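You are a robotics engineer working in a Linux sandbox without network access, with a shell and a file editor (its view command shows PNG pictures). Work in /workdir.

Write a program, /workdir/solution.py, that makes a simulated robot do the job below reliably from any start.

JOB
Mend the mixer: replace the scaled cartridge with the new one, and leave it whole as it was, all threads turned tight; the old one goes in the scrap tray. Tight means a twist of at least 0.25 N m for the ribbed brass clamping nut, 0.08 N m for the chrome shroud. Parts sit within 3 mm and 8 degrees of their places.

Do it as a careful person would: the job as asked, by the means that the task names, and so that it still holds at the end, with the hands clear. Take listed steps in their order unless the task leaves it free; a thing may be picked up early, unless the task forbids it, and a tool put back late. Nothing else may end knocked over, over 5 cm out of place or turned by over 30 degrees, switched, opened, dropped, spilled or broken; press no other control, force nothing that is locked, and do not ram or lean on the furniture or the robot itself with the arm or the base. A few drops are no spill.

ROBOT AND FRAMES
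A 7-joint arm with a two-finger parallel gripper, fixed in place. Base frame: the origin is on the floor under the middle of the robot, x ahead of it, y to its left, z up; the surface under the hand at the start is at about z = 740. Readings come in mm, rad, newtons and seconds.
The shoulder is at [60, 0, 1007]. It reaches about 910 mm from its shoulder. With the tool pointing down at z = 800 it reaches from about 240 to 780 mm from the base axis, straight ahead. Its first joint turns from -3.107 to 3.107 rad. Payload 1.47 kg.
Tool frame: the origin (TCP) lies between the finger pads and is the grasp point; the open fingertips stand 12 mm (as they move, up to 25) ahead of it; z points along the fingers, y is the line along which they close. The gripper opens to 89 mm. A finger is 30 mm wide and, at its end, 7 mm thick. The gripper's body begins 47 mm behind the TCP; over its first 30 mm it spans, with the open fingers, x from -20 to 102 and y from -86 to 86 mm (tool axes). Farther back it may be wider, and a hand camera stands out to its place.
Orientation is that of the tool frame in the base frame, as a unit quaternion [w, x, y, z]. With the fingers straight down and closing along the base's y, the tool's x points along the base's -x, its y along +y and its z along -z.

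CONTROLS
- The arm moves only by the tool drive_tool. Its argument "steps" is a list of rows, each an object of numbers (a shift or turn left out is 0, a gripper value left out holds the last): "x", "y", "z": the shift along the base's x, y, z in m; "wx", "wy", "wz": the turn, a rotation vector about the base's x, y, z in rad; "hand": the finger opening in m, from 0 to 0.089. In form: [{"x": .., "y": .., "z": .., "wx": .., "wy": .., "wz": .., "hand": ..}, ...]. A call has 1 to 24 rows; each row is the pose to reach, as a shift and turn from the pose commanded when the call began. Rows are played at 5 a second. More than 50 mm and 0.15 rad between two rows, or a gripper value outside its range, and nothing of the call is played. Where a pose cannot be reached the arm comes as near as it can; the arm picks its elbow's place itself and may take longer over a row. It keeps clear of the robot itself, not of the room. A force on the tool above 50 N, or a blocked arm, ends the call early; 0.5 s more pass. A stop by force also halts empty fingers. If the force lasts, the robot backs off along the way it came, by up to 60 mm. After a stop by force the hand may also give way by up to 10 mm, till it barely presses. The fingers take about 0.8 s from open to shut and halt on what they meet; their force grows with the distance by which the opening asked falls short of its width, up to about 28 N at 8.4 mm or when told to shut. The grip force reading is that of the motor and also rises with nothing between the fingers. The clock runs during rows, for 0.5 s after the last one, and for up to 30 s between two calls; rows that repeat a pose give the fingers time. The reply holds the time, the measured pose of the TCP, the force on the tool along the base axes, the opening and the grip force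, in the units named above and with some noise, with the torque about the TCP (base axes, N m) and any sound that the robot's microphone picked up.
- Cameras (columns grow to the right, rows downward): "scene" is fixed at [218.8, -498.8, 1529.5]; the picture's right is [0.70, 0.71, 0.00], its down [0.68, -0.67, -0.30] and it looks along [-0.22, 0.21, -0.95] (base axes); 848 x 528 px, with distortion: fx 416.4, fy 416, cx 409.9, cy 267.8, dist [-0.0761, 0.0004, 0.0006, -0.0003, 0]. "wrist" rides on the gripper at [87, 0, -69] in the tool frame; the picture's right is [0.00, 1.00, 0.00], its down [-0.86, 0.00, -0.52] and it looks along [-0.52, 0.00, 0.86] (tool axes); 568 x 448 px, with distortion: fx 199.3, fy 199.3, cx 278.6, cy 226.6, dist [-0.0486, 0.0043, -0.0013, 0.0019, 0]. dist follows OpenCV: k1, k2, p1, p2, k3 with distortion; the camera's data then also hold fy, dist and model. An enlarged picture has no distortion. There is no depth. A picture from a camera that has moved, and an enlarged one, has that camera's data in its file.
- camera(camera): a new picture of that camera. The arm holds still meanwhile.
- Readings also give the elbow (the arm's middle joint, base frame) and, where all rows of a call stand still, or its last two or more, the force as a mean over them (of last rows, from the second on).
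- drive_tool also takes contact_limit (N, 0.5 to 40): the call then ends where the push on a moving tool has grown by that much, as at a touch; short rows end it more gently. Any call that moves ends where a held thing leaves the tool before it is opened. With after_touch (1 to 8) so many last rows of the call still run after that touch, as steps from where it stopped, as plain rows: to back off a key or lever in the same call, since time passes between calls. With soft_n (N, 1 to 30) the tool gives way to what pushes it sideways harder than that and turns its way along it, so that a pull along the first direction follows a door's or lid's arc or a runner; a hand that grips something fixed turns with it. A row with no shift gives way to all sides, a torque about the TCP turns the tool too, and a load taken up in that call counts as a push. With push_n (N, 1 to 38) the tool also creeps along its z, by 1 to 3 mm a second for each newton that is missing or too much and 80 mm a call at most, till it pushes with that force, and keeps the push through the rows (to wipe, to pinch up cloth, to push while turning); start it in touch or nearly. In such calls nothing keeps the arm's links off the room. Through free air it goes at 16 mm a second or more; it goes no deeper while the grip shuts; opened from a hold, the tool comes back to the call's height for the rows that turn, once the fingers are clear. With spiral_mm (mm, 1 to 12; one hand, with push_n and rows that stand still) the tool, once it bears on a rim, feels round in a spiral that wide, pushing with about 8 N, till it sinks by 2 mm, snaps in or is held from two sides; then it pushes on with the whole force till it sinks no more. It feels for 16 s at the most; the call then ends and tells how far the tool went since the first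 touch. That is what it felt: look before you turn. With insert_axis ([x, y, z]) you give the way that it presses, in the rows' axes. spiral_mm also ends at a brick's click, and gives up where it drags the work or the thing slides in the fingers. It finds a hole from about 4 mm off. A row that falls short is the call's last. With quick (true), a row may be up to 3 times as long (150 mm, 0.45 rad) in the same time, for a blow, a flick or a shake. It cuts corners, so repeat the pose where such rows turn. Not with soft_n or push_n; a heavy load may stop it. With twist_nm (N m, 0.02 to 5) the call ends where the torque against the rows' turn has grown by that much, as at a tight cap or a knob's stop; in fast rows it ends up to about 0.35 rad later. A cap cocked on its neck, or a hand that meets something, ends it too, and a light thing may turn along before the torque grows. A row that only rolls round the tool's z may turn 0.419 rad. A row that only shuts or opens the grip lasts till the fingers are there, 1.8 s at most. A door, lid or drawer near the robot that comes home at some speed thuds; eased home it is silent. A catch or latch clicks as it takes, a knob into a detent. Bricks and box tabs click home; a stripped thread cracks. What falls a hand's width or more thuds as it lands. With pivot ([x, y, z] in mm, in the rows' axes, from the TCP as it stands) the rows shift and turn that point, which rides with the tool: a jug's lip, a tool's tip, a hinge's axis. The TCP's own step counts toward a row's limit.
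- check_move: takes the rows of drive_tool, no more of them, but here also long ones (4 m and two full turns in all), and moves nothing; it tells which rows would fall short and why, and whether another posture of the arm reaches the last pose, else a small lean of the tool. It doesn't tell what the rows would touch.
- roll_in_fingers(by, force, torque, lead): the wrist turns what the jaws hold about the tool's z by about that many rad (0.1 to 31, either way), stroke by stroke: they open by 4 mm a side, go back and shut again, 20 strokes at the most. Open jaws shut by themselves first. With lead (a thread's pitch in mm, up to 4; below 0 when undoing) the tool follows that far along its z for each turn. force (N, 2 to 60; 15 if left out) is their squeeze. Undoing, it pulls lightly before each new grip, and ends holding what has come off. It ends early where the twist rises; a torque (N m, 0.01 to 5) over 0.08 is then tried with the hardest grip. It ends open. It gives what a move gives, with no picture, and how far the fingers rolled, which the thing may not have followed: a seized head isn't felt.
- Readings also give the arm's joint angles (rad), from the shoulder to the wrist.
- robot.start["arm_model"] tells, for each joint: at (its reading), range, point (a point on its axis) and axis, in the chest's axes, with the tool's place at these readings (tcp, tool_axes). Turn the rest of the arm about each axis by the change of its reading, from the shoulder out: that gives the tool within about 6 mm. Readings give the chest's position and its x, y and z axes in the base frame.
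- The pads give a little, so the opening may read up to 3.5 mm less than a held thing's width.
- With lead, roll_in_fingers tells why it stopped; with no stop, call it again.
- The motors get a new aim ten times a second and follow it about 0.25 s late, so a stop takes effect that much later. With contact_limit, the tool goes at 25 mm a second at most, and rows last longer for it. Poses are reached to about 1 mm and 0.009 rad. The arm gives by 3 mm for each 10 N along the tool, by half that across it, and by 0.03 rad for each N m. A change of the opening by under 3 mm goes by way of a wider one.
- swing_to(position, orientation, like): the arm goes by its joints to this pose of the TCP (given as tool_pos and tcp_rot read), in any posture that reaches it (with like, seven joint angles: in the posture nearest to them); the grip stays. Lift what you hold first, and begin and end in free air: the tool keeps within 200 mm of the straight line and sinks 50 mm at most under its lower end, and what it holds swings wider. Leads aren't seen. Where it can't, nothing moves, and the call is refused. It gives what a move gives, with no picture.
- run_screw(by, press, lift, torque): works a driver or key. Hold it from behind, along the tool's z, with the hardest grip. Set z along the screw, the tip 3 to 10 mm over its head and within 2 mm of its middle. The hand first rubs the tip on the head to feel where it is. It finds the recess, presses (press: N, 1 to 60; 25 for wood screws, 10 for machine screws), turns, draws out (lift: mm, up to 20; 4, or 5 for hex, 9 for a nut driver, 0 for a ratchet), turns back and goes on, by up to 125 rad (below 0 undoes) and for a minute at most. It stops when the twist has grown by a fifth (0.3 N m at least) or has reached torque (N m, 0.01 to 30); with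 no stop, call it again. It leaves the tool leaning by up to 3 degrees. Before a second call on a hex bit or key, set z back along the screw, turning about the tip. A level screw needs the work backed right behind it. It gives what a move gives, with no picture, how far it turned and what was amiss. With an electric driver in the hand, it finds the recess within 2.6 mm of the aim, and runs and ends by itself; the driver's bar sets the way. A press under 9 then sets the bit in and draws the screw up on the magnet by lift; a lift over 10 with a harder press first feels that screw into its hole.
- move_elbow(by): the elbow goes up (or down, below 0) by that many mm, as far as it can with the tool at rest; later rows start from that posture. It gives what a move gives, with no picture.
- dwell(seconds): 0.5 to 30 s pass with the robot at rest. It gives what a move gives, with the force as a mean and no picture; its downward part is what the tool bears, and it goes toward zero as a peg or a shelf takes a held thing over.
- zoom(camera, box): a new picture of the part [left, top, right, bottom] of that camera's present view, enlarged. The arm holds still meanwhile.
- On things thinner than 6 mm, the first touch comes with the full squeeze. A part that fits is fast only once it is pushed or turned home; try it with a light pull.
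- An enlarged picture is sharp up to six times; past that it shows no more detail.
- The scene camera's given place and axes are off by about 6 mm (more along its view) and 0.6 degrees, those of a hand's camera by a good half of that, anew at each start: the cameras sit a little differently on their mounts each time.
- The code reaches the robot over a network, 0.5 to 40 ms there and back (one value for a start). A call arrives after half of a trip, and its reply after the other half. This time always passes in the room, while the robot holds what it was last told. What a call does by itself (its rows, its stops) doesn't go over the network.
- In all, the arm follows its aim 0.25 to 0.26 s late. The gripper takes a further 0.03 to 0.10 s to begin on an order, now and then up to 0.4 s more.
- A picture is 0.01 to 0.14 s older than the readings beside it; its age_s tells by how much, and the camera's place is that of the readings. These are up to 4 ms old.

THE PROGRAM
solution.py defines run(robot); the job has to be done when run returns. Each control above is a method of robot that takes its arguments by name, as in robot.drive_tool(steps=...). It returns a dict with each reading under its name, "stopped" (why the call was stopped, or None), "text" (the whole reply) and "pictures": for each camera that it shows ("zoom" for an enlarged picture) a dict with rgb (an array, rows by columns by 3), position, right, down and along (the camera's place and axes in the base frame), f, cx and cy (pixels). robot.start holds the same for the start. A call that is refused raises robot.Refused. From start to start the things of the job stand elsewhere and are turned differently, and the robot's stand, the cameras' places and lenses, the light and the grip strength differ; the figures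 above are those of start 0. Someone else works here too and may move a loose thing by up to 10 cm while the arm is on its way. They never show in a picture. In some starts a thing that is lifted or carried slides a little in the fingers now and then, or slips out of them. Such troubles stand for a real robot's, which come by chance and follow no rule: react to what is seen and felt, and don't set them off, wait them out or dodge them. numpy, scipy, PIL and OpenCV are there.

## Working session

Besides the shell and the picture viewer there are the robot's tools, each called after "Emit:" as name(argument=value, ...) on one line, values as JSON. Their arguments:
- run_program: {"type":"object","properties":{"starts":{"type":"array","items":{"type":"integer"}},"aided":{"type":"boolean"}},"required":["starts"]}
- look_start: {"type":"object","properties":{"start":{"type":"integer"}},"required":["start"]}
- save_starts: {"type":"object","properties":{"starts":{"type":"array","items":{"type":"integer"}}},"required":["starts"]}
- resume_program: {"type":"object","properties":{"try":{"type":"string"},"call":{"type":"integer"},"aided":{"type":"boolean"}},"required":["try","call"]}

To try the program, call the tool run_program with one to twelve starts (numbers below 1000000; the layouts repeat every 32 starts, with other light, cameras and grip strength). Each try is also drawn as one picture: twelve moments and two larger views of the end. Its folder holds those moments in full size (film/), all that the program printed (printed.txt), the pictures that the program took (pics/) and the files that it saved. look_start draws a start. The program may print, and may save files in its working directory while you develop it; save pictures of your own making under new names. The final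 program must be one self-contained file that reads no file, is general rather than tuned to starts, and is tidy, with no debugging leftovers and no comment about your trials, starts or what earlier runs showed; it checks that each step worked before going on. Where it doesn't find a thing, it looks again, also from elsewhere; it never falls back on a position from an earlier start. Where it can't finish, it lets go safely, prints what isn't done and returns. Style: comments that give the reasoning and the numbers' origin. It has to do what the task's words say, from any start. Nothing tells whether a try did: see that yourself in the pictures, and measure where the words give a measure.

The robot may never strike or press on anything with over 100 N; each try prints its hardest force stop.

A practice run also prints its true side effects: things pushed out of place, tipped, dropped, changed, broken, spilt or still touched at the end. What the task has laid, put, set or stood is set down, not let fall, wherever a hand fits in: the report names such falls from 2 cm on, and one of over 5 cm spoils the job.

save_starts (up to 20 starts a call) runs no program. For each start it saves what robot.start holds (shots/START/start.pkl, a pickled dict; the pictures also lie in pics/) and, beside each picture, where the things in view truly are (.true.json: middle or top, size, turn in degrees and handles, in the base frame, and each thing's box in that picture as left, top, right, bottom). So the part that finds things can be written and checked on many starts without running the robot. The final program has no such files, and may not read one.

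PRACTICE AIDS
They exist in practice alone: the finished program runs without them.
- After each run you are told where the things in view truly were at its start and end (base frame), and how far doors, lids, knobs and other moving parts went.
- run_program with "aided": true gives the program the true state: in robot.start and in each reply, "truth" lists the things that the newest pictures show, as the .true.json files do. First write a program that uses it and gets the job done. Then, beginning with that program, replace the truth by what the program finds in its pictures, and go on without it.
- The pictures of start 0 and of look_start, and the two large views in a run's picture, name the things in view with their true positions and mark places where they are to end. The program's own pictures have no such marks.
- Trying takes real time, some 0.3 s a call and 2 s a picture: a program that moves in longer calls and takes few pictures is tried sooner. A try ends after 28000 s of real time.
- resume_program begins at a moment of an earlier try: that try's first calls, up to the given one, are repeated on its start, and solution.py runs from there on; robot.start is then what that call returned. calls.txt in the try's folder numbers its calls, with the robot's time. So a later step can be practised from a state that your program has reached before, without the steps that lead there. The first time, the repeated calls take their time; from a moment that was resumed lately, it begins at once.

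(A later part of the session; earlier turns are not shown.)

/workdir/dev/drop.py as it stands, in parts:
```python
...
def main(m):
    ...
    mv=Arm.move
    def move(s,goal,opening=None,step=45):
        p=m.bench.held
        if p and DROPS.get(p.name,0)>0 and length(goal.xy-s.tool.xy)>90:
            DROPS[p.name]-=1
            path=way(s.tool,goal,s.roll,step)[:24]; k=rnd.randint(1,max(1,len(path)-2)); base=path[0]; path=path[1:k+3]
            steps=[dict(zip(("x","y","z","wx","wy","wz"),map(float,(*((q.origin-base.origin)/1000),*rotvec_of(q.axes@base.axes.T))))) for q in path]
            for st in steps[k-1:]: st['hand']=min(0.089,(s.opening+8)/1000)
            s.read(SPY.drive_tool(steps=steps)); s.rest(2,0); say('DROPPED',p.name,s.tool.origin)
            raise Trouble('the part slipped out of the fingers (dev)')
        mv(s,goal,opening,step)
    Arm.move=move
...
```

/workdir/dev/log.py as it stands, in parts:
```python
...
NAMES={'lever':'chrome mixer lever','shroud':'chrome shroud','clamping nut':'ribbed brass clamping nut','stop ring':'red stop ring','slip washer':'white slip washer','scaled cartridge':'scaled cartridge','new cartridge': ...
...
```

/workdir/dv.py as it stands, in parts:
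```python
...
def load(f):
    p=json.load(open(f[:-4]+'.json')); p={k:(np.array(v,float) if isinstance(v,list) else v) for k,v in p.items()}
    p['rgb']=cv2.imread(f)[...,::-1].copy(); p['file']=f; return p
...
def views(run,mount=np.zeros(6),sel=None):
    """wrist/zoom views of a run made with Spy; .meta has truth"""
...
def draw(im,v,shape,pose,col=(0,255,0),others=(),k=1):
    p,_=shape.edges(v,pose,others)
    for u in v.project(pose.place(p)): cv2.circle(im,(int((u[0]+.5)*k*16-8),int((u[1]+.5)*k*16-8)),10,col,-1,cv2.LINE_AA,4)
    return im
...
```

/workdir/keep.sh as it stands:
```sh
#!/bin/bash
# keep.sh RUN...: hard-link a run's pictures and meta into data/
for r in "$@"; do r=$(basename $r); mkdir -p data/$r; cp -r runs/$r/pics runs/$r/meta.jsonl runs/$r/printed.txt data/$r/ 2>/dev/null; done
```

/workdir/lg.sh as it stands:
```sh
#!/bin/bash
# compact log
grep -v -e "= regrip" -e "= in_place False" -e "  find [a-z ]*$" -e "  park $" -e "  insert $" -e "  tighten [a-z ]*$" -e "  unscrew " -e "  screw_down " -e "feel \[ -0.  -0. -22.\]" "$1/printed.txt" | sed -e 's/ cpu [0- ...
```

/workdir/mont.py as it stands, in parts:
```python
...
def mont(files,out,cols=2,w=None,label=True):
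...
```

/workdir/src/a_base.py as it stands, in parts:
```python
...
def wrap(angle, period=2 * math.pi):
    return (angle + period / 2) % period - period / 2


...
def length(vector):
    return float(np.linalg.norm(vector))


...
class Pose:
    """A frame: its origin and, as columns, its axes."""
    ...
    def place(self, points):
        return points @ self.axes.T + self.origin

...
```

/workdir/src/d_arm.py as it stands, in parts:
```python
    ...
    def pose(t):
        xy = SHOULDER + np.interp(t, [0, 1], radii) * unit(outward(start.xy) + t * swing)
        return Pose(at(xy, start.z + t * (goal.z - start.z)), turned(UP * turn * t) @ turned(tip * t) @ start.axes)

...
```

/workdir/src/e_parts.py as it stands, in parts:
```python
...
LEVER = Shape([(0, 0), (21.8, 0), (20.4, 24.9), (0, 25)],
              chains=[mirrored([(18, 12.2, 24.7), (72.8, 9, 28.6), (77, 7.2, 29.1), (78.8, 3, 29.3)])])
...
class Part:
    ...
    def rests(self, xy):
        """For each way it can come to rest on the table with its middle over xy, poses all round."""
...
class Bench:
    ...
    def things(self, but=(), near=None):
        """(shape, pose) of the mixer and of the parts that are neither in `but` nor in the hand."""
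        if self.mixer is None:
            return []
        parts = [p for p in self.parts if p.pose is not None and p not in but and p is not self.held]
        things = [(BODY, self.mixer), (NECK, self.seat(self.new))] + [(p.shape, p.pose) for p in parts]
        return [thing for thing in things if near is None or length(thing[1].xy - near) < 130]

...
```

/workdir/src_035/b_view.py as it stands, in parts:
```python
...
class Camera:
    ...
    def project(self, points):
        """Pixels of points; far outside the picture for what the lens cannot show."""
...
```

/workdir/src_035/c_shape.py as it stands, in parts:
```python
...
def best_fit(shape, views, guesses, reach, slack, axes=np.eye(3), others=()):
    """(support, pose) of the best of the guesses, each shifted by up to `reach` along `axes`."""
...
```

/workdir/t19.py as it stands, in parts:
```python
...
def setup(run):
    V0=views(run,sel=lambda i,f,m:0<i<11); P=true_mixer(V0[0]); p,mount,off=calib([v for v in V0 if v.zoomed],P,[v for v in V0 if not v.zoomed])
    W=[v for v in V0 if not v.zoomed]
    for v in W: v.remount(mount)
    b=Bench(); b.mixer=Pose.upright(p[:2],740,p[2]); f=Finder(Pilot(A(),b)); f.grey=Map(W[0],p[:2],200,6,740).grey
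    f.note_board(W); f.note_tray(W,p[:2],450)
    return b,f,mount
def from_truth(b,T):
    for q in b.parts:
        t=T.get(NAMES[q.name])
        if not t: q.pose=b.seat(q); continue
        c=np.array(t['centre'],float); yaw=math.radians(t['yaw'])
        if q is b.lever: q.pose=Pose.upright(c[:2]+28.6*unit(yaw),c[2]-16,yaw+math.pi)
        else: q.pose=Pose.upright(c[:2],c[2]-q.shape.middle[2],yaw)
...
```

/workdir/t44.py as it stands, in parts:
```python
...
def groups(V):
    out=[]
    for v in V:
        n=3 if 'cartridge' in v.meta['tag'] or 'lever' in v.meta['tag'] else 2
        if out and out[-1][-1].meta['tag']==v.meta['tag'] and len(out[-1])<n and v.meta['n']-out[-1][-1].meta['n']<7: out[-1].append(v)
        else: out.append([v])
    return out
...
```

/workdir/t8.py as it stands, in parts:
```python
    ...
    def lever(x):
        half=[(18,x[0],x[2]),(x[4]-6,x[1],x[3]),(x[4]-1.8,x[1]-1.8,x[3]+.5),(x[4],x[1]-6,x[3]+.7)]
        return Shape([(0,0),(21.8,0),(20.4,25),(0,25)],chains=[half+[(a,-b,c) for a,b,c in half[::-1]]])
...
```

```bash
cd /workdir && for s in 27 5 2; do ./keep.sh runs/036_start$s; done; sed -i 's/def move(s,goal,opening=None,step=45):/def move(s,goal,opening=None,step=45,**o):/; s/mv(s,goal,opening,step)/mv(s,goal,opening,step,**o)/' dev/drop.py; ./lg.sh runs/036_start27 170 | grep -v -e swing -e "turn " -e "Tz:" | sed -n 1,110p
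```

```text
 0.0 #0 survey 
 25.7 #17 = candidates [array([510., 306.])]
 25.7 #17 = survey mixer [614.9 300.2] 89.8 mount [6.6 0.9 -3.3] tray [704.9 153.2] new [510.2 306.3] board [840.7 724.5] err [-0.1 0.2] -0.2
 25.7 #17 take_off lever True
 48.2 #21 = pick op 43.2 tool [614.9 300.3 900.8] tilt 0 roll -1.02
 50.7 #23 = look_in_hand 0.54 grip [-0.2 0.3 24.7] [614.9 298.9 912.2] yaw 89.9 tilt 0.0 | err [-0.1 -0.5 1.2] ttilt 3 dyaw -0.1
 57.0 #25 DROPPED lever [498.3 391.5 936.1]
lever: the part slipped out of the fingers (dev)
 57.0 #25 free_hand 
 60.2 #27 take_off lever False
 72.5 #34 = candidates [array([306., -67.]), array([555., 274.]), array([628., 396.]), array([502., 299.])]
 119.4 #43 = look_on_table lever 0.10 [280.1 -66.8 761.7] yaw 158.7 tilt 90.0 | err [-299.4 -298.6 0.1] ttilt 90 dyaw -128.3
 149.6 #54 = look_on_table lever 0.43 [569.4 282.1 761.7] yaw -75.5 tilt 90.0 | err [1.9 -6.2 0.1] ttilt 90 dyaw -2.5
 189.5 #61 = candidates [array([553., 282.])]
 214.5 #69 = look_on_table lever 0.46 [568.2 285.9 761.7] yaw -75.2 tilt 90.0 | err [1. -2.4 0.1] ttilt 90 dyaw -2.2
 255.2 #75 = candidates [array([317., -104.]), array([396., 742.]), array([551., 285.]), array([504., 300.])]
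 293.2 #81 = look_on_table lever 0.10 [288.3 -105. 761.7] yaw 152.8 tilt 90.0 | err [-288.5 -334.9 0.1] ttilt 90 dyaw -134.2
 329.8 #94 = look_on_table lever 0.10 [422.2 744.6 769.3] yaw 1.2 tilt 180.0 | err [-108.2 488.2 -3.7] ttilt 90 dyaw 74.2
 354.4 #102 = candidates [array([555., 272.]), array([502., 302.])]
 393.1 #112 = look_on_table lever 0.00 [507.3 297. 740.] yaw -51.8 tilt 0.0 | err [-34. 17.5 -1.] ttilt 90 dyaw 21.2
 435.6 #118 = candidates [array([568., 221.])]
 459.4 #126 = look_on_table lever 0.39 [581.9 249.4 761.7] yaw 2.6 tilt 90.0 | err [51.8 -22.3 0.1] ttilt 90 dyaw 75.6
 502.5 #133 = candidates [array([245., -223.]), array([552., 286.]), array([758., 130.])]
 540.0 #142 = look_on_table lever 0.19 [232.5 -243.9 769.3] yaw -81.4 tilt 180.0 | err [-322.2 -529.2 -3.7] ttilt 90 dyaw -8.4
 540.0 #142 GAVE UP lever the lever was not found
 540.0 #142 take_off shroud True
 567.5 #149 = pick op 53.5 tool [614.6 300.1 859.9] tilt 0 roll -1.47
 570.4 #151 feel [0. 0. 8.] -> True went [0. 0. 0.] F [-0.9 -0.4 -0.1]
 580.7 #155 feel [0. 0. 8.] -> True went [0. 0. 0.] F [-1.1 -0.8 -1.7]
 597.6 #162 = look_in_hand 0.75 grip [-0.7 -0. 38.1] [615.8 300. 913.3] yaw 7.4 tilt 0.2 | err [-0.1 0.1 0.6] ttilt 0
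 604.3 #165 DROPPED shroud [570. 235.9 950.1]
shroud: the part slipped out of the fingers (dev)
 604.3 #165 free_hand 
 607.5 #167 take_off shroud False
 617.9 #173 = candidates [array([747., 168.]), array([345., 678.]), array([582., 248.])]
 634.8 #179 = look_on_table shroud 0.83 [759.8 166.8 770.7] yaw 87.0 tilt 89.8 | err [-0.5 0.2 -0.2] ttilt 90
 634.8 #179 take_off stop ring True
 648.4 #185 = pick op 34.1 tool [615.1 300.2 888.3] tilt 0 roll -0.74
 651.3 #187 = look_in_hand 0.83 grip [-0.1 -0. 24.6] [614.2 299.9 912.5] yaw 89.8 tilt 0.0 | err [-0.8 -0.1 1.] ttilt 0
 660.3 #189 DROPPED stop ring [485.5 220. 934.9]
stop ring: the part slipped out of the fingers (dev)
 660.3 #189 free_hand 
 663.5 #191 take_off stop ring False
 674.6 #197 = candidates [array([494., 225.])]
 682.7 #201 = look_on_table stop ring 0.86 [492.9 226. 740.] yaw -46.0 tilt 0.0 | err [-0.1 0. 0.5] ttilt 0
 682.7 #201 take_off clamping nut True
 694.5 #206 = pick op 48.0 tool [614.9 300.2 861.3] tilt 0 roll 0.70
 698.3 #208 feel [0. 0. 8.] -> True went [0. 0. 0.1] F [-1.2 -2.5 -0.3]
 708.1 #212 feel [0. 0. 8.] -> True went [0. 0. 0.] F [-0.1 0.1 -0.9]
 718.8 #216 feel [0. 0. 8.] -> True went [0. 0. -0.1] F [-0.9 0.1 -1.]
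 729.0 #220 feel [0. 0. 8.] -> True went [0. 0. 0.] F [-1.7 -0.6 -0.8]
 744.4 #226 = look_in_hand 0.71 grip [-0.2 -0.1 26.8] [615.9 299.3 915.5] yaw 7.8 tilt 0.4 | err [-0.2 0.4 0.9] ttilt 0
 750.5 #228 DROPPED clamping nut [498.6 391.1 940.3]
clamping nut: the part slipped out of the fingers (dev)
 750.5 #228 free_hand 
 753.9 #230 take_off clamping nut False
 766.0 #237 = candidates [array([535., 321.])]
 779.5 #243 = look_on_table clamping nut 0.68 [526.2 335.4 763.9] yaw 113.9 tilt 90.0 | err [-0.2 0.3 0.9] ttilt 90
 779.5 #243 take_off slip washer True
 795.0 #248 = pick op 34.5 tool [615. 300.3 879.8] tilt 0 roll -0.83
 798.3 #250 = look_in_hand 0.76 grip [-0.1 -0. 25.5] [614.6 301. 910.9] yaw 89.8 tilt 0.0 | err [-0.4 -0. 0.6] ttilt 0
 805.1 #252 DROPPED slip washer [484.6 399.7 936.9]
slip washer: the part slipped out of the fingers (dev)
 805.1 #252 free_hand 
 808.4 #254 take_off slip washer False
 819.4 #260 = candidates [array([492., 397.]), array([558., 295.])]
 828.7 #264 = look_on_table slip washer 0.95 [491.9 396.2 740.] yaw 149.6 tilt 0.0 | err [-0.1 0.2 0.7] ttilt 0
 828.7 #264 scrap scaled cartridge True
 841.1 #270 = pick op 24.1 tool [615.3 299.6 880.8] tilt 0 roll -0.78
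 849.1 #273 DROPPED scaled cartridge [636.5 180.6 962.2]
scaled cartridge: the part slipped out of the fingers (dev)
 849.1 #273 free_hand 
 852.6 #275 scrap scaled cartridge False
 866.3 #281 = candidates [array([497., 295.]), array([559., 171.])]
 893.2 #290 = look_on_table scaled cartridge 0.00 [497.3 295.2 740.] yaw 41.3 tilt 0.0 | err [-48.6 142.2 18.5] ttilt 90 dyaw 154.3
 924.1 #299 = look_on_table scaled cartridge 0.74 [562.6 185.8 757.] yaw -24.7 tilt 90.0 | err [1.3 -0.7 -1.3] ttilt 90 dyaw 88.3
 942.6 #301 = find_tray [711.9 148.2] true [712.0, 148.0, 744.0]
 956.6 #306 = pick op 34.4 tool [542.7 142.7 773.6] tilt 25 roll 1.34
 967.7 #310 = find_tray [712.9 149.2] true [712.0, 148.0, 744.0]
 967.7 #311 = look_in_hand 0.73 grip [-36.3 0. 38.2] [607.9 124.3 922.6] yaw 58.0 tilt 60.6 | err [-1.4 1.9 -1.1] ttilt 62 dyaw 87.0
 977.9 #314 feel [0. 0. -71.7] -> True went [0.1 0.7 -31.9] F [-0.2 -0.6 -0.1]
scaled cartridge: the scaled cartridge did not touch down where it should
 977.9 #314 free_hand 
1004.7 #324 = set_down [549.3 136.3 790.3] tilt 61 J [0.23, 0.42, 0.05, 2.78, 0.02, -1.11, -0.03]
1005.8 #325 scrap scaled cartridge False
1022.6 #332 = look_on_table scaled cartridge 0.69 [564.3 141.5 740.] yaw -46.5 tilt 0.0 | err [0.3 -0.6 -0.5] ttilt 0 dyaw 0.5
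1036.9 #334 = find_tray [713.9 147.2] true [714.0, 149.0, 744.0]
1046.3 #339 = pick op 23.4 tool [563.6 141.4 800.8] tilt 0 roll 0.01
1052.9 #342 = find_tray [711.9 148.2] true [714.0, 149.0, 744.0]
1052.9 #343 = look_in_hand 0.55 grip [0.6 -0. 62.] [645.5 131.8 898.] yaw -49.5 tilt 0.3 | err [-0.3 -0.3 0.5] ttilt 0 dyaw 0.5
1060.5 #346 feel [-1.4 -0.2 -73.6] -> True went [-1.2 -0.5 -33.5] F [-0.3 0. -0.6]
scaled cartridge: the scaled cartridge did not touch down where it should
1060.5 #346 free_hand 
1080.9 #354 = set_down [564.6 139.7 802.] tilt 0 J [0.03, 0.32, 0.26, 1.98, -0.1, 0.85, -1.5]
1082.0 #355 scrap scaled cartridge False
1093.0 #361 = look_on_table scaled cartridge 0.67 [564.3 139.9 740.] yaw 42.8 tilt 0.0 | err [0.4 -0.1 -0.5] ttilt 0 dyaw -0.2
1107.2 #363 = find_tray [712.9 149.2] true [715.0, 149.0, 744.0]
1117.8 #369 = pick op 23.6 tool [564.9 139.7 800.7] tilt 0 roll 0.03
1124.3 #372 = find_tray [713.9 150.2] true [715.0, 149.0, 744.0]
1124.3 #373 = look_in_hand 0.53 grip [-0.6 -0.1 59.1] [644.2 132. 899.7] yaw 38.9 tilt 0.3 | err [0.2 -0.1 1.2] ttilt 0 dyaw -1.1
1131.7 #375 feel [0.7 -1.2 -73.1] -> True went [1.1 -0.6 -35.7] F [0.2 0.6 -0.1]
scaled cartridge: the scaled cartridge did not touch down where it should
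1131.7 #375 free_hand 
1150.1 #382 = set_down [544.3 141. 799.1] tilt 0 J [-0.09, 0.28, 0.39, 2.06, -0.14, 0.82, -1.47]
1151.2 #383 scrap scaled cartridge False
1162.3 #389 = look_on_table scaled cartridge 0.62 [545.4 140. 740.] yaw 133.1 tilt 0.0 | err [0.3 0.1 -0.5] ttilt 0 dyaw 0.1
1177.5 #391 = find_tray [714.9 148.2] true [716.0, 150.0, 744.0]
1188.4 #397 = pick op 23.6 tool [545.6 140.4 800.6] tilt 0 roll 0.07
1195.1 #400 = find_tray [715.9 149.2] true [716.0, 150.0, 744.0]
1195.1 #401 = look_in_hand 0.59 grip [-0.3 -0.1 58.3] [645.8 133.8 901.7] yaw 128.8 tilt 0.2 | err [0. -0. 2.2] ttilt 0 dyaw -1.2
```

View /workdir/runs/036_start27/film.png

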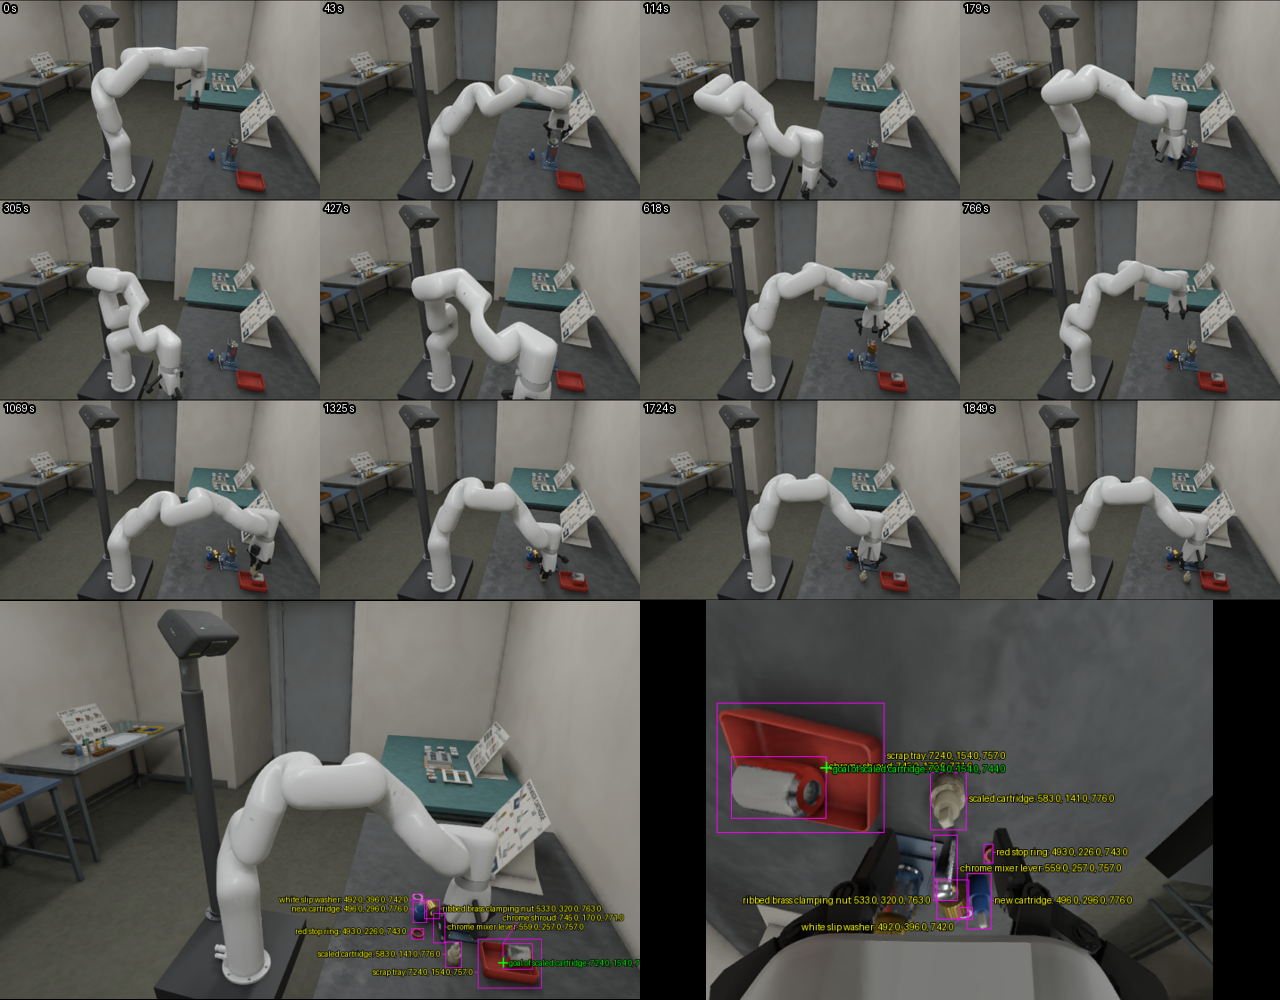

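```bash
cd /workdir && ./lg.sh runs/036_start5 170 | grep -v -e swing -e "turn " -e "Tz:" -e "feel \[0. 0. 8.\]" -e free_hand -e "the part slipped" -e "= find_tray" | sed -n 1,215p | cut -c1-150
```

```text
 0.0 #0 survey 
 26.7 #17 = candidates [array([449., 411.])]
 26.7 #17 = survey mixer [564.7 450.1] 90.1 mount [-2.2 2.9 -2.1] tray [603.7 207.1] new [448.6 411.3] board [845.9 678.7] err [-0.3 0.1] 0.1
 26.7 #17 take_off lever True
 50.5 #22 = pick op 43.0 tool [564.7 449.6 900.6] tilt 0 roll -0.85
 53.0 #24 = look_in_hand 0.58 grip [0.6 0.7 24.8] [564.6 449.3 912.6] yaw 89.8 tilt 0.2 | err [0.8 -1.1 0.5] ttilt 3 dyaw -0.2
 61.5 #26 DROPPED lever [466.7 323.9 935.6]
 64.8 #28 take_off lever False
 76.5 #34 = candidates [array([747., -85.]), array([382., 352.])]
 100.0 #41 = look_on_table lever 0.02 [725.3 -65.7 740.] yaw 112.6 tilt 0.0 | err [363.2 -394.3 4.] ttilt 176 dyaw -59.4
 130.8 #52 = look_on_table lever 0.76 [380.6 351.4 765.8] yaw 170.8 tilt 172.8 | err [-0.1 -0.4 0.2] ttilt 176 dyaw -1.2
 130.8 #52 take_off shroud True
 159.7 #60 = pick op 53.9 tool [564.7 450.3 861.3] tilt 0 roll -1.76
 192.6 #75 = look_in_hand 0.68 grip [0.5 -0.1 38.3] [564.2 450.3 911.7] yaw 10.8 tilt 0.2 | err [0.4 0.3 0.] ttilt 0
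 197.9 #77 DROPPED shroud [510.1 317.7 949.9]
 201.2 #79 take_off shroud False
 212.1 #85 = candidates [array([526., 315.]), array([765., -123.])]
 225.0 #91 = look_on_table shroud 0.40 [521.8 292.4 766.7] yaw -94.0 tilt 89.0 | err [0.4 3.7 0.2] ttilt 90
 242.1 #96 = look_on_table shroud 0.01 [786.1 -90.1 767.] yaw 34.8 tilt 90.0 | err [243.6 -421.7 -0.] ttilt 90
 258.9 #104 = candidates [array([803., 277.]), array([517., 311.])]
 273.5 #109 = look_on_table shroud 0.01 [806.1 302.7 767.] yaw 24.8 tilt 90.0 | err [261.2 -24.8 -0.] ttilt 90
 284.0 #114 = look_on_table shroud 0.59 [518.9 343.1 767.] yaw 93.4 tilt 90.0 | err [0.5 -0.2 -0.] ttilt 90
 284.0 #114 take_off stop ring True
 299.2 #120 = pick op 32.9 tool [564.4 450.5 888.4] tilt 0 roll -0.79
 302.1 #122 = look_in_hand 0.68 grip [-0.3 0. 25.3] [564. 449.9 911.7] yaw 90.1 tilt 0.0 | err [0. -0.1 0.2] ttilt 0
 307.7 #124 DROPPED stop ring [373.7 469.8 934.7]
 311.1 #126 take_off stop ring False
 322.3 #132 = candidates [array([408., 472.])]
 332.0 #137 = look_on_table stop ring 0.93 [408. 472.6 740.] yaw 149.1 tilt 0.0 | err [-0. 0.6 0.5] ttilt 0
 332.0 #137 take_off clamping nut True
 342.6 #141 = pick op 46.7 tool [565.2 450. 861.2] tilt 0 roll -0.77
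 393.5 #162 = look_in_hand 0.69 grip [0.1 0.3 26.9] [564.6 450.4 916.] yaw 9.7 tilt 0.4 | err [-0.4 0.3 0.5] ttilt 0
 399.4 #164 DROPPED clamping nut [425.5 261.4 938.4]
 402.6 #166 take_off clamping nut False
 413.7 #172 = candidates [array([438., 324.])]
 428.0 #179 = look_on_table clamping nut 0.81 [446.5 309.5 763.9] yaw -58.5 tilt 90.0 | err [-0.1 -0.4 -0.1] ttilt 90
 428.0 #179 take_off slip washer True
 441.2 #183 = pick op 33.8 tool [565.4 450. 879.9] tilt 0 roll -0.68
 444.6 #185 = look_in_hand 0.72 grip [0.2 -0. 26.2] [565.7 450.1 910.3] yaw 90.1 tilt 0.0 | err [-0.3 0.1 0.] ttilt 0
 449.3 #187 DROPPED slip washer [422. 463.6 936.9]
 452.6 #189 take_off slip washer False
 465.6 #196 = candidates [array([478., 465.])]
 476.7 #202 = look_on_table slip washer 0.96 [479.6 465.4 740.] yaw 124.6 tilt 0.0 | err [-0.4 0.4 0.7] ttilt 0
 476.7 #202 scrap scaled cartridge True
 486.1 #206 = pick op 24.0 tool [565.3 450.1 880.2] tilt 0 roll -0.74
 495.2 #209 DROPPED scaled cartridge [549. 209.9 960.7]
 498.9 #211 scrap scaled cartridge False
 512.9 #217 = candidates [array([498., 245.]), array([347., 294.]), array([477., 320.])]
 538.7 #225 = look_on_table scaled cartridge 0.50 [534.2 249.4 757.2] yaw 103.1 tilt 90.0 | err [0.6 -2.6 -2.3] ttilt 90 dyaw 90.1
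 562.8 #231 = look_on_table scaled cartridge 0.30 [371.8 282.7 744.5] yaw -145.2 tilt 13.8 | err [-136.9 38. 20.7] ttilt 90 dyaw -158.2
 596.4 #242 = look_on_table scaled cartridge 0.19 [625.3 156. 760.] yaw -121.6 tilt 92.6 | err [97.5 -67.4 -0.9] ttilt 90 dyaw -134.6
 617.8 #249 = candidates [array([817., 280.]), array([361., 306.]), array([501., 245.]), array([485., 373.])]
 651.5 #259 = look_on_table scaled cartridge 0.00 [815.4 279.6 757.4] yaw -38.6 tilt 90.0 | err [339.8 62.4 -0.6] ttilt 90 dyaw -51.6
 676.9 #269 = look_on_table scaled cartridge 0.30 [369.4 279.9 740.] yaw -161.2 tilt 0.0 | err [-131. 35.4 17.5] ttilt 90 dyaw -174.2
 703.5 #276 = candidates [array([500., 243.]), array([484., 310.]), array([867., 54.]), array([359., 270.])]
 737.1 #285 = look_on_table scaled cartridge 0.72 [533.9 251.3 757.7] yaw 104.8 tilt 90.0 | err [0.6 -1.6 -1.8] ttilt 90 dyaw 91.8
 764.2 #292 = pick op 34.3 tool [491.2 240.5 774.7] tilt 15 roll 0.49
 771.2 #296 = look_in_hand 0.40 grip [38.3 0.3 27.8] [571.2 197. 931.2] yaw -179.2 tilt 75.6 | err [-0.4 -1.2 -0.4] ttilt 72 dyaw 96.8
 785.4 #301 = set_down [596. 214.8 781.7] tilt 15 J [0.59, 0.42, -0.16, 1.88, -0.25, 0.76, 1.31]
 785.4 #301 scrap scaled cartridge False
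 798.1 #307 = look_on_table scaled cartridge 0.67 [630.9 186.5 760.7] yaw -133.9 tilt 89.5 | err [-1.2 -1.6 -1.4] ttilt 90 dyaw -93.9
 816.0 #310 put_on new cartridge True
 831.3 #316 = look_on_table new cartridge 0.78 [450.3 410.7 740.] yaw 17.5 tilt 0.0 | err [-0.2 0.1 -0.5] ttilt 0 dyaw 0.5
 856.2 #320 = pick op 24.0 tool [450.8 411.1 800.5] tilt 0 roll 1.73
 863.6 #323 DROPPED new cartridge [463.9 416. 899.]
 866.9 #325 put_on new cartridge False
 878.2 #331 = candidates [array([445., 474.])]
 895.8 #338 = look_on_table new cartridge 0.70 [453.1 439.3 757.2] yaw 19.1 tilt 90.0 | err [-0.6 0.2 0.] ttilt 90 dyaw -89.9
 927.9 #342 = pick op 34.5 tool [440. 477.4 775.2] tilt 0 roll -0.92
 932.5 #344 = look_in_hand 0.57 grip [-40.3 0.2 18.1] [453.3 438.1 847.2] yaw 19.1 tilt 90.0 | err [0.5 -0. -0.] ttilt 90 dyaw -89.9
 948.5 #349 = set_down [393.6 114.6 777.] tilt 0 J [0.37, -0.2, -0.04, 2.63, -0.01, 0.72, -1.56]
 948.5 #349 put_on new cartridge False
 959.7 #355 = look_on_table new cartridge 0.67 [408.5 76.2 757.4] yaw -160.0 tilt 90.0 | err [-1.4 -0.7 0.2] ttilt 90 dyaw 91.0
 986.2 #359 = pick op 34.4 tool [392.5 121. 773.6] tilt 25 roll -0.74
 990.8 #361 = look_in_hand 0.68 grip [-36.3 0.2 34.5] [409.4 76.6 847.3] yaw -160.0 tilt 90.0 | err [-1.5 -0.3 0.1] ttilt 90 dyaw 91.0
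1010.8 #368 = set_down [519.8 68.1 788.6] tilt 63 J [0.18, 0.45, -0.04, 2.9, -0.01, -1.31, 0.02]
1010.8 #368 put_on new cartridge False
1027.8 #375 = look_on_table new cartridge 0.78 [534.5 69.5 740.] yaw -37.7 tilt 0.0 | err [-0.3 -0.4 -0.5] ttilt 0 dyaw 0.3
1043.0 #378 = pick op 23.8 tool [534.4 69.6 801.4] tilt 0 roll -1.73
1053.8 #382 = look_in_hand 0.70 grip [-0.1 0.1 58.4] [564.4 449.1 915.] yaw -178.8 tilt 0.3 | err [-0.3 0.1 2.5] ttilt 0 dyaw 1.2
1067.5 #389 feel [-0. -0. -20.9] -> True went [0.7 0.3 -14.] F [-0.5 0.1 0.]
1068.6 #390 rest {'push_n': 15} went [0.3 0.1 -0.1] F [-3.6 -3.2 10.] | clock: 1068.6
1068.6 #390 = insert [565.6 450.4 822.8] yaw -180.0 tilt 0.2 | err [0. -0.5 2.3] ttilt 0 dyaw 1.0
1071.7 #392 put_on new cartridge False
1083.5 #398 = look_on_mixer new cartridge 0.75 [565.1 450.7 819.9] yaw 178.9 tilt 0.0 | err [-0.4 -0.3 -0.6] ttilt 0 dyaw -0.1
1083.5 #398 = in_place True
1083.5 #398 put_on slip washer True
1097.4 #404 = look_on_table slip washer 0.96 [479.7 465.6 740.] yaw 124.6 tilt 0.0 | err [-0.3 0.6 0.7] ttilt 0
1117.2 #411 = pick op 34.4 tool [480.3 466. 766.] tilt 0 roll -1.95
1125.8 #415 = look_in_hand 0.73 grip [0.5 -0.1 25.9] [564.3 451.7 909.9] yaw 90.5 tilt 0.1 | err [0.3 -0.3 0.6] ttilt 0
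1135.8 #420 feel [-0. -0. -20.1] -> True went [1. 1.1 -16.1] F [-0.6 -0.4 0.6]
1135.8 #420 = insert [565.6 450.3 854.] yaw 90.0 tilt 0.3 | err [-0.4 0.3 -0.3] ttilt 0
1138.7 #422 put_on slip washer False
1145.6 #426 = look_on_mixer slip washer 0.86 [565.8 450.5 853.9] yaw 90.1 tilt 0.0 | err [-0.2 0.5 0.6] ttilt 0
1145.6 #426 = in_place True
1145.6 #426 put_on clamping nut True
1154.3 #431 = look_on_table clamping nut 0.00 [479.4 310.1 766.6] yaw -92.0 tilt 95.7 | err [97. 24.4 1.] ttilt 90
1172.6 #437 = candidates [array([368., 281.])]
1182.0 #441 = look_on_table clamping nut 0.77 [375.1 265.8 763.9] yaw -58.7 tilt 90.0 | err [-0.4 -0.2 -0.1] ttilt 90
1194.9 #444 = pick op 47.7 tool [362.2 287.7 779.2] tilt 15 roll -0.91
1199.5 #446 = look_in_hand 0.79 grip [-20.6 -0.1 21.4] [375.3 264.8 851.] yaw -83.8 tilt 90.0 | err [-0.3 -0.1 -0.] ttilt 90
1221.4 #454 = set_down [522.2 68.1 773.1] tilt 63 J [0.29, 0.46, -0.15, 2.89, -0.02, -1.3, 0.07]
1221.4 #454 put_on clamping nut False
1231.7 #459 = look_on_table clamping nut 0.90 [532.6 69.3 740.] yaw -171.4 tilt 0.0 | err [-0.4 0.3 0.5] ttilt 0
1244.4 #463 = pick op 47.6 tool [532.9 68.8 771.7] tilt 0 roll -0.64
1255.9 #467 = look_in_hand 0.73 grip [0.2 0.1 31.6] [563.2 449.1 911.2] yaw 90.1 tilt 0.1 | err [0.2 0.1 0.7] ttilt 0
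1268.7 #475 feel [-0. -0. -8.] -> True went [0.1 0.1 -4.9] F [-0.1 0.5 -0.5]
1272.8 #476 rest {'push_n': 10, 'spiral_mm': 3} went [-0.3 -0.7 -7.6] F [-0.4 -0.7 5.7] stopped in row 3: it sank and bears again, or is held from two
1272.8 #476 = insert [564.6 450.2 834.6] yaw 90.2 tilt 0.3 | err [-0.3 0.2 0.1] ttilt 0
1353.0 #513 = tighten True
1356.7 #515 put_on clamping nut False
1363.6 #519 = look_on_mixer clamping nut 0.79 [564.8 450.3 830.] yaw 90.1 tilt 0.0 | err [-0.2 0.3 0.5] ttilt 0
1363.6 #519 = in_place True
1363.6 #519 put_on stop ring True
1374.1 #525 = look_on_table stop ring 0.84 [408.1 472.2 740.] yaw 149.1 tilt 0.0 | err [0.1 0.2 0.5] ttilt 0
1385.3 #528 = pick op 34.0 tool [408.1 472.6 765.6] tilt 0 roll 1.07
1394.7 #532 = look_in_hand 0.83 grip [0. -0. 25.] [565.8 450.3 911.6] yaw 89.9 tilt 0.4 | err [-0.2 0.3 0.1] ttilt 0
1410.8 #543 feel [-0. -0. -10.1] -> True went [-0.4 -0.5 -5.6] F [0.6 0.1 1.4]
1410.8 #543 = insert [564.7 449.8 863.5] yaw 90.0 tilt 0.2 | err [-0.3 -0.2 1.] ttilt 0
1413.5 #545 put_on stop ring False
1420.8 #549 = look_on_mixer stop ring 0.79 [564.5 449.7 862.3] yaw 90.1 tilt 0.0 | err [-0.5 -0.3 -0.2] ttilt 0
1420.8 #549 = in_place True
1420.8 #549 put_on shroud True
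1428.7 #553 = look_on_table shroud 0.72 [491.3 342.4 767.3] yaw 1.9 tilt 90.0 | err [0.1 0.1 0.3] ttilt 90
1445.4 #557 = pick op 54.2 tool [492.5 305.9 782.] tilt 20 roll 1.55
1450.0 #559 = look_in_hand 0.73 grip [-29.2 0.1 26.3] [490.7 342.9 854.8] yaw 1.9 tilt 90.0 | err [-0.4 0.5 -0.2] ttilt 90
1472.2 #568 = set_down [483.8 282.6 781.2] tilt 63 J [0.61, 0.48, -0.02, 2.76, 0.0, -1.2, 0.01]
1472.2 #568 put_on shroud False
1482.5 #573 = look_on_table shroud 0.81 [493.1 288.6 740.] yaw -174.6 tilt 0.0 | err [0.1 0.6 0.3] ttilt 0
1494.9 #577 = pick op 54.2 tool [492.8 288.8 780.1] tilt 0 roll -0.65
1505.4 #581 = look_in_hand 0.63 grip [0. -0. 40.] [562.9 451.1 910.5] yaw 90.0 tilt 0.3 | err [-0.2 0.1 0.8] ttilt 0
1519.4 #588 feel [-0. -0. -42.] -> True went [-0.1 0.1 -35.5] F [-0.4 0.2 -0.3]
1519.4 #588 = insert [564.8 450.3 822.5] yaw 90.0 tilt 0.1 | err [-0.2 0.3 -0.2] ttilt 0
1555.9 #603 = tighten True
1559.5 #605 put_on shroud False
1567.1 #609 = look_on_mixer shroud 0.71 [565. 450.1 819.7] yaw 90.1 tilt 0.0 | err [-0. 0.1 0.1] ttilt 0
1567.1 #609 = in_place True
1567.1 #609 put_on lever True
1584.9 #618 = look_on_table lever 0.52 [378.7 350.8 769.3] yaw 171.6 tilt 180.0 | err [-0.6 -0.1 1.3] ttilt 176 dyaw -0.4
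1611.3 #624 = candidates [array([426., 803.]), array([381., 350.]), array([744., -27.])]
1637.7 #630 = look_on_table lever 0.03 [421.4 829.2 769.3] yaw -128.5 tilt 180.0 | err [52.6 451.8 1.3] ttilt 176 dyaw 59.5
1659.8 #637 = look_on_table lever 0.56 [378.3 348.7 774.2] yaw 171.5 tilt 178.1 | err [-1.1 -1.6 6.5] ttilt 176 dyaw -0.5
1684.0 #641 = pick op 43.7 tool [379.4 359. 785.7] tilt 25 roll -0.45
1688.4 #643 = look_in_hand 0.55 grip [-0.3 0.5 21.8] [378. 349.4 847.5] yaw 172.0 tilt 173.3 | err [1.2 -3.4 -0.9] ttilt 176 dyaw 0.0
1712.9 #653 = set_down [521.7 -27.5 774.] tilt 63 J [-0.05, 0.46, -0.0, 2.91, 0.0, -1.33, 0.0]
1712.9 #653 put_on lever False
1729.7 #660 = look_on_table lever 0.44 [541.7 -22.4 761.7] yaw 86.0 tilt 90.0 | err [-0.4 0.6 0.1] ttilt 90 dyaw -2.0
1755.7 #666 = candidates [array([557., -22.])]
1772.9 #672 = look_on_table lever 0.52 [543. -22.9 761.7] yaw 88.0 tilt 90.0 | err [-0. 0.7 0.1] ttilt 90 dyaw -0.0
1801.2 #680 = candidates [array([779., 272.]), array([559., -25.])]
1825.5 #688 = look_on_table lever 0.04 [801.7 281.9 769.3] yaw 76.8 tilt 180.0 | err [248.3 305.7 -3.7] ttilt 90 dyaw -11.2
1851.2 #695 = look_on_table lever 0.50 [543.1 -22.8 761.7] yaw 86.8 tilt 90.0 | err [0.6 0.5 0.1] ttilt 90 dyaw -1.2
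1883.8 #702 = candidates [array([551., 1.]), array([656., 238.])]
1907.4 #709 = look_on_table lever 0.53 [543.1 -23.1 761.7] yaw 87.5 tilt 90.0 | err [0.3 0.4 0.1] ttilt 90 dyaw -0.5
1936.1 #716 = look_on_table lever 0.36 [644.5 222.8 764.1] yaw -129.7 tilt 89.2 | err [78.6 186.8 3.4] ttilt 90 dyaw 142.3
1971.8 #724 = candidates [array([559., -20.])]
1990.6 #732 = candidates [array([854., 70.]), array([556., -25.])]
2013.8 #740 = look_on_table lever 0.01 [888. 73.3 761.8] yaw 39.6 tilt 90.0 | err [339.5 99.6 0.2] ttilt 90 dyaw -48.4
2036.7 #747 = candidates [array([556., -26.])]
2052.3 #750 feel [-36.4 1.6 -75.9] -> True went [-28.6 1.1 -57.5] F [-0.3 0.3 0.6]
lever: the fingers met something on their way to the lever
2056.8 #752 put_on lever False
2071.4 #758 = look_on_table lever 0.47 [541.6 -23.3 761.7] yaw 87.3 tilt 90.0 | err [-1.1 0.1 0.1] ttilt 90 dyaw -0.7
2100.9 #762 = pick op 44.7 tool [536.6 -23.4 776.8] tilt 25 roll 0.05
2105.4 #764 = look_in_hand 0.64 grip [-4.4 0.1 19.3] [540.2 -23.9 844.8] yaw 87.3 tilt 90.1 | err [-1.5 -0.4 -4.7] ttilt 90 dyaw -0.7
2128.9 #774 = set_down [344.3 434.2 781.] tilt 25 J [0.94, 0.14, 0.04, 2.42, -0.06, 0.15, 0.05]
2128.9 #774 put_on lever False
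2144.7 #781 = look_on_table lever 0.54 [348.5 439.8 761.7] yaw 147.3 tilt 90.0 | err [0.4 -0.5 0.1] ttilt 90 dyaw 0.3
2172.1 #788 = candidates [array([359., 451.]), array([756., 146.])]
2191.7 #794 = look_on_table lever 0.54 [347.7 440.6 761.7] yaw 147.2 tilt 90.0 | err [-0.4 0.3 0.1] ttilt 90 dyaw 0.2
2220.8 #802 = look_on_table lever 0.05 [731.1 173.7 769.3] yaw 129.5 tilt 180.0 | err [379.9 -273.3 -3.7] ttilt 90 dyaw -17.5
2247.9 #810 = candidates [array([779., 270.]), array([354., 451.]), array([656., 179.])]
2273.4 #818 = look_on_table lever 0.01 [788.9 301. 761.7] yaw 62.6 tilt 90.0 | err [483.1 -150.3 0.1] ttilt 90 dyaw -84.4
2300.7 #827 = look_on_table lever 0.53 [347.6 440.5 761.7] yaw 147.2 tilt 90.0 | err [-0.4 0.3 0.1] ttilt 90 dyaw 0.2
2326.0 #833 = candidates [array([358., 452.]), array([657., 235.]), array([856., 63.])]
2353.1 #839 = look_on_table lever 0.39 [645.3 224.3 761.8] yaw -128.4 tilt 90.0 | err [307.3 -276.7 0.2] ttilt 90 dyaw 84.6
2385.8 #846 = candidates [array([789., 22.]), array([361., 451.])]
2407.2 #852 = look_on_table lever 0.02 [774.3 10.6 761.7] yaw 86.7 tilt 90.0 | err [459. -431.2 0.1] ttilt 90 dyaw -60.3
2431.6 #859 = candidates [array([851., 70.])]
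2449.4 #867 = look_on_table lever 0.01 [878.1 83.1 740.] yaw -69.0 tilt 0.0 | err [555.3 -412.6 -1.] ttilt 90 dyaw 144.0
2471.4 #874 = candidates [array([358., 450.])]
2487.1 #878 feel [-20. -28.7 -75.4] -> True went [-15.5 -20.8 -56.9] F [-0.5 -1. 0.6]
lever: the fingers met something on their way to the lever
2491.6 #880 put_on lever False
2506.4 #886 = look_on_table lever 0.54 [348.1 440.1 761.7] yaw 147.2 tilt 90.0 | err [0.1 0.8 0.1] ttilt 90 dyaw 0.2
2537.5 #892 = pick op 44.9 tool [344.5 435.1 776.1] tilt 30 roll -0.01
2542.1 #894 = look_in_hand 0.67 grip [-4.2 0.2 18.7] [347.3 439.8 846.7] yaw 146.9 tilt 90.2 | err [-0.5 -1.4 -4.2] ttilt 91 dyaw 0.9
2559.3 #901 = set_down [360.5 315.4 780.] tilt 30 J [0.9, -0.09, -0.1, 2.77, -0.04, -0.07, 0.04]
2559.3 #901 put_on lever False
2575.3 #908 = look_on_table lever 0.52 [365. 321.1 761.7] yaw 135.2 tilt 90.0 | err [0.2 0.3 0.1] ttilt 90 dyaw 0.2
2600.1 #914 = candidates [array([431., 788.]), array([377., 331.]), array([720., -42.])]
2625.9 #921 = look_on_table lever 0.03 [448.1 804.4 769.3] yaw -152.3 tilt 180.0 | err [66.7 439.1 -3.7] ttilt 90 dyaw 72.7
2649.3 #928 = look_on_table lever 0.52 [365.3 320.6 761.7] yaw 135.5 tilt 90.0 | err [0.4 -0.2 0.1] ttilt 90 dyaw 0.5
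2677.8 #935 = candidates [array([782., 275.]), array([373., 333.]), array([661., 183.])]
2703.5 #943 = look_on_table lever 0.01 [787.8 303.8 761.7] yaw 63.3 tilt 90.0 | err [458.8 -30.2 0.1] ttilt 90 dyaw -71.7
2726.7 #950 = look_on_table lever 0.49 [364.5 321.5 761.7] yaw 135.3 tilt 90.0 | err [-0.3 0.7 0.1] ttilt 90 dyaw 0.3
2751.3 #956 = candidates [array([378., 332.]), array([655., 239.])]
2775.8 #963 = look_on_table lever 0.41 [644.6 222.9 763.5] yaw -129.5 tilt 91.1 | err [282.8 -161.4 6.9] ttilt 90 dyaw 95.5
2810.6 #970 = candidates [array([377., 329.]), array([757., 46.])]
2833.4 #976 = look_on_table lever 0.02 [732.4 23.7 769.3] yaw 178.2 tilt 180.0 | err [347.8 -327.4 -3.7] ttilt 90 dyaw 43.2
2858.6 #983 = candidates [array([855., 68.]), array([369., 315.])]
2879.3 #991 = look_on_table lever 0.06 [856.2 94.5 761.7] yaw 76.1 tilt 90.0 | err [522.5 -233.9 0.1] ttilt 90 dyaw -58.9
2903.3 #998 = candidates [array([380., 320.])]
2918.8 #1002 feel [-25.5 -25.5 -76.] -> True went [-20.2 -19.8 -57.4] F [0.3 -0.5 -0.5]
lever: the fingers met something on their way to the lever
2923.3 #1004 put_on lever False
2938.1 #1010 = look_on_table lever 0.53 [364.2 320.8 761.7] yaw 135.4 tilt 90.0 | err [-0.6 0. 0.1] ttilt 90 dyaw 0.4
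2968.0 #1016 = pick op 44.9 tool [359.4 316.5 776.4] tilt 30 roll -0.13
2972.6 #1018 = look_in_hand 0.66 grip [-4.3 0.6 19.1] [364.2 319.6 846.] yaw 135.1 tilt 89.7 | err [-0.4 -1.2 -4.9] ttilt 91 dyaw 1.1
2993.8 #1028 = set_down [305.2 511.7 780.5] tilt 30 J [1.09, 0.27, 0.02, 2.3, -0.06, 0.05, 0.05]
2993.8 #1028 put_on lever False
3009.7 #1035 = look_on_table lever 0.52 [309.5 519.1 761.7] yaw 153.7 tilt 90.0 | err [0.3 -0. 0.1] ttilt 90 dyaw -0.3
3035.2 #1041 = candidates [array([320., 531.]), array([654., 329.])]
3055.5 #1047 = look_on_table lever 0.52 [310.1 519. 761.7] yaw 154.1 tilt 90.0 | err [0.7 -0.3 0.1] ttilt 90 dyaw 0.1
3091.2 #1056 = look_on_table lever 0.17 [644.2 369.2 760.8] yaw 97.2 tilt 74.8 | err [334.3 -150.1 3.6] ttilt 90 dyaw -56.8
```

```bash
cd /workdir && cat > t57.py <<'EOF'
from t44 import *
S=[]
for run in ['036_start5','036_start27','035_start2','035_start5','035_start27','035_start13','028_start13','026_start1','026_start5','036_start2']:
    try: b,f,mount=setup(run)
    except Exception as e: print(run,e); continue
    V=views(run,mount,sel=lambda i,fn,m:'zoom' in fn and m['tag'].startswith('look_on_table lever'))
    seen=[]
    for g in groups(V):
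        t=g[-1].truth[NAMES['lever']]; c=np.array(t['centre'],float)
        if length(g[-1].tool.xy-c[:2])>35 or any(length(c-s)<3 for s in seen) or len(g)<2: continue
        seen.append(c); from_truth(b,g[-1].truth); b.lever.pose=None
        for q in b.parts:
            tq=g[-1].truth.get(NAMES[q.name])
            if tq and tq.get('tilt',0)>5: q.pose=None
        oth=b.things(but=[b.lever],near=c[:2]); ways=list(b.lever.rests(c[:2]))
        k=[0] if t['tilt']<45 else [1] if t['tilt']>135 else [2,3]
        fits=[]
        for i in k:
            fit=best_fit(LEVER,g,[p for p in ways[i] if abs(wrap(p.yaw-math.radians(t['yaw']+180)))<0.2],[40,40,0],[3,3,0,0,0,0.1],others=oth)
            fits.append(best_fit(LEVER,g,[fit[1]],[2,2,3],[3,3,3,0.1,0.1,0.1],others=oth))
        s,p=max(fits,key=lambda x:x[0]); e=p.place(np.array([28.6,0,16]))-c
        print(run,g[-1].meta['n'],t['tilt'],f'{s:.2f}',e.round(1),len(g),flush=True)
        S.append((run,g[-1].meta['n'],t,[v.meta['n'] for v in g],p.origin,p.axes,mount))
pickle.dump(S,open('data/levers.pkl','wb'))
EOF
python3 t57.py
```

```text
036_start5 52 176 0.69 [ 0.4 -0.7 -1.8] 3
036_start5 660 90 0.57 [-0.1 -0.6  0.4] 3
036_start5 781 90 0.51 [-0.1 -2.9 -0.4] 3
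036_start5 908 90 0.57 [ 1.  -1.1  0.7] 3
036_start5 1035 90 0.53 [-0.4 -1.7 -1. ] 3
036_start27 54 90 0.50 [ 1.6 -4.1 -0.2] 3
035_start2 40 0 0.71 [ 0.  -0.9 -0.4] 3
035_start2 674 0 0.66 [ 1.  -1.2  0.4] 3
035_start2 710 0 0.66 [0.1 0.5 0.5] 3
035_start2 731 0 0.61 [-0.7 -0.  -2. ] 3
035_start2 747 0 0.69 [-0.1  0.  -0.6] 3
035_start5 40 0 0.72 [0.4 0.5 0.1] 3
035_start27 53 90 0.52 [ 1.6 -1.1  0.1] 3
035_start13 45 13 0.58 [ 1.4 -0.7  0.4] 3
035_start13 818 0 0.66 [ 0.7  0.2 -1.2] 3
028_start13 341 0 0.46 [ 0.  -2.8 -2.1] 2
028_start13 361 176 0.69 [ 0.6  0.2 -2.2] 2
028_start13 378 176 0.66 [ 0.3  1.6 -2.6] 2
028_start13 408 90 0.53 [-0.4 -1.2  3.8] 2
028_start13 452 0 0.61 [-0.5  0.7 -1.1] 2
028_start13 510 0 0.68 [-0.8  0.3 -1.1] 2
028_start13 538 0 0.68 [-0.6 -0.  -0.7] 2
026_start1 39 12 0.45 [11.9 10.9 -0.1] 3
026_start5 66 90 0.54 [  1.3  -7.3 -16.3] 3
026_start5 663 0 0.72 [-0.4 -1.1 -0.9] 2
036_start2 41 0 0.68 [ 0.2 -0.5 -0. ] 3
```

```bash
cd /workdir && cat > t58.py <<'EOF'
from t44 import *
S=pickle.load(open('data/levers.pkl','rb'))
def getviews(s): return views(s[0],s[6],sel=lambda i,fn,m:m['n'] in s[3] and 'zoom' in fn)
def crop(v,pose,shape=None,k=2.2,R=125):
    c=v.project(pose.place(np.array([28.,0,14]))); im=cv2.resize(bgr(v),None,fx=k,fy=k,interpolation=cv2.INTER_CUBIC)
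    im=np.clip(im.astype(float)*1.3,0,255).astype(np.uint8)
    if shape: draw(im,v,shape,pose,k=k)
    im=cv2.copyMakeBorder(im,400,400,400,400,0); x,y=(c*k+400).astype(int); r=int(R*k); return im[y-r:y+r,x-r:x+r]
if __name__=='__main__':
    ims=[]
    for s in [S[1],S[3],S[12]]:
        P=Pose(s[4],s[5]); ims+=[crop(v,P,LEVER) for v in getviews(s)]
    mont(ims,'v/a.png',3)
EOF
python3 t58.py
```

```text
(no output)
```

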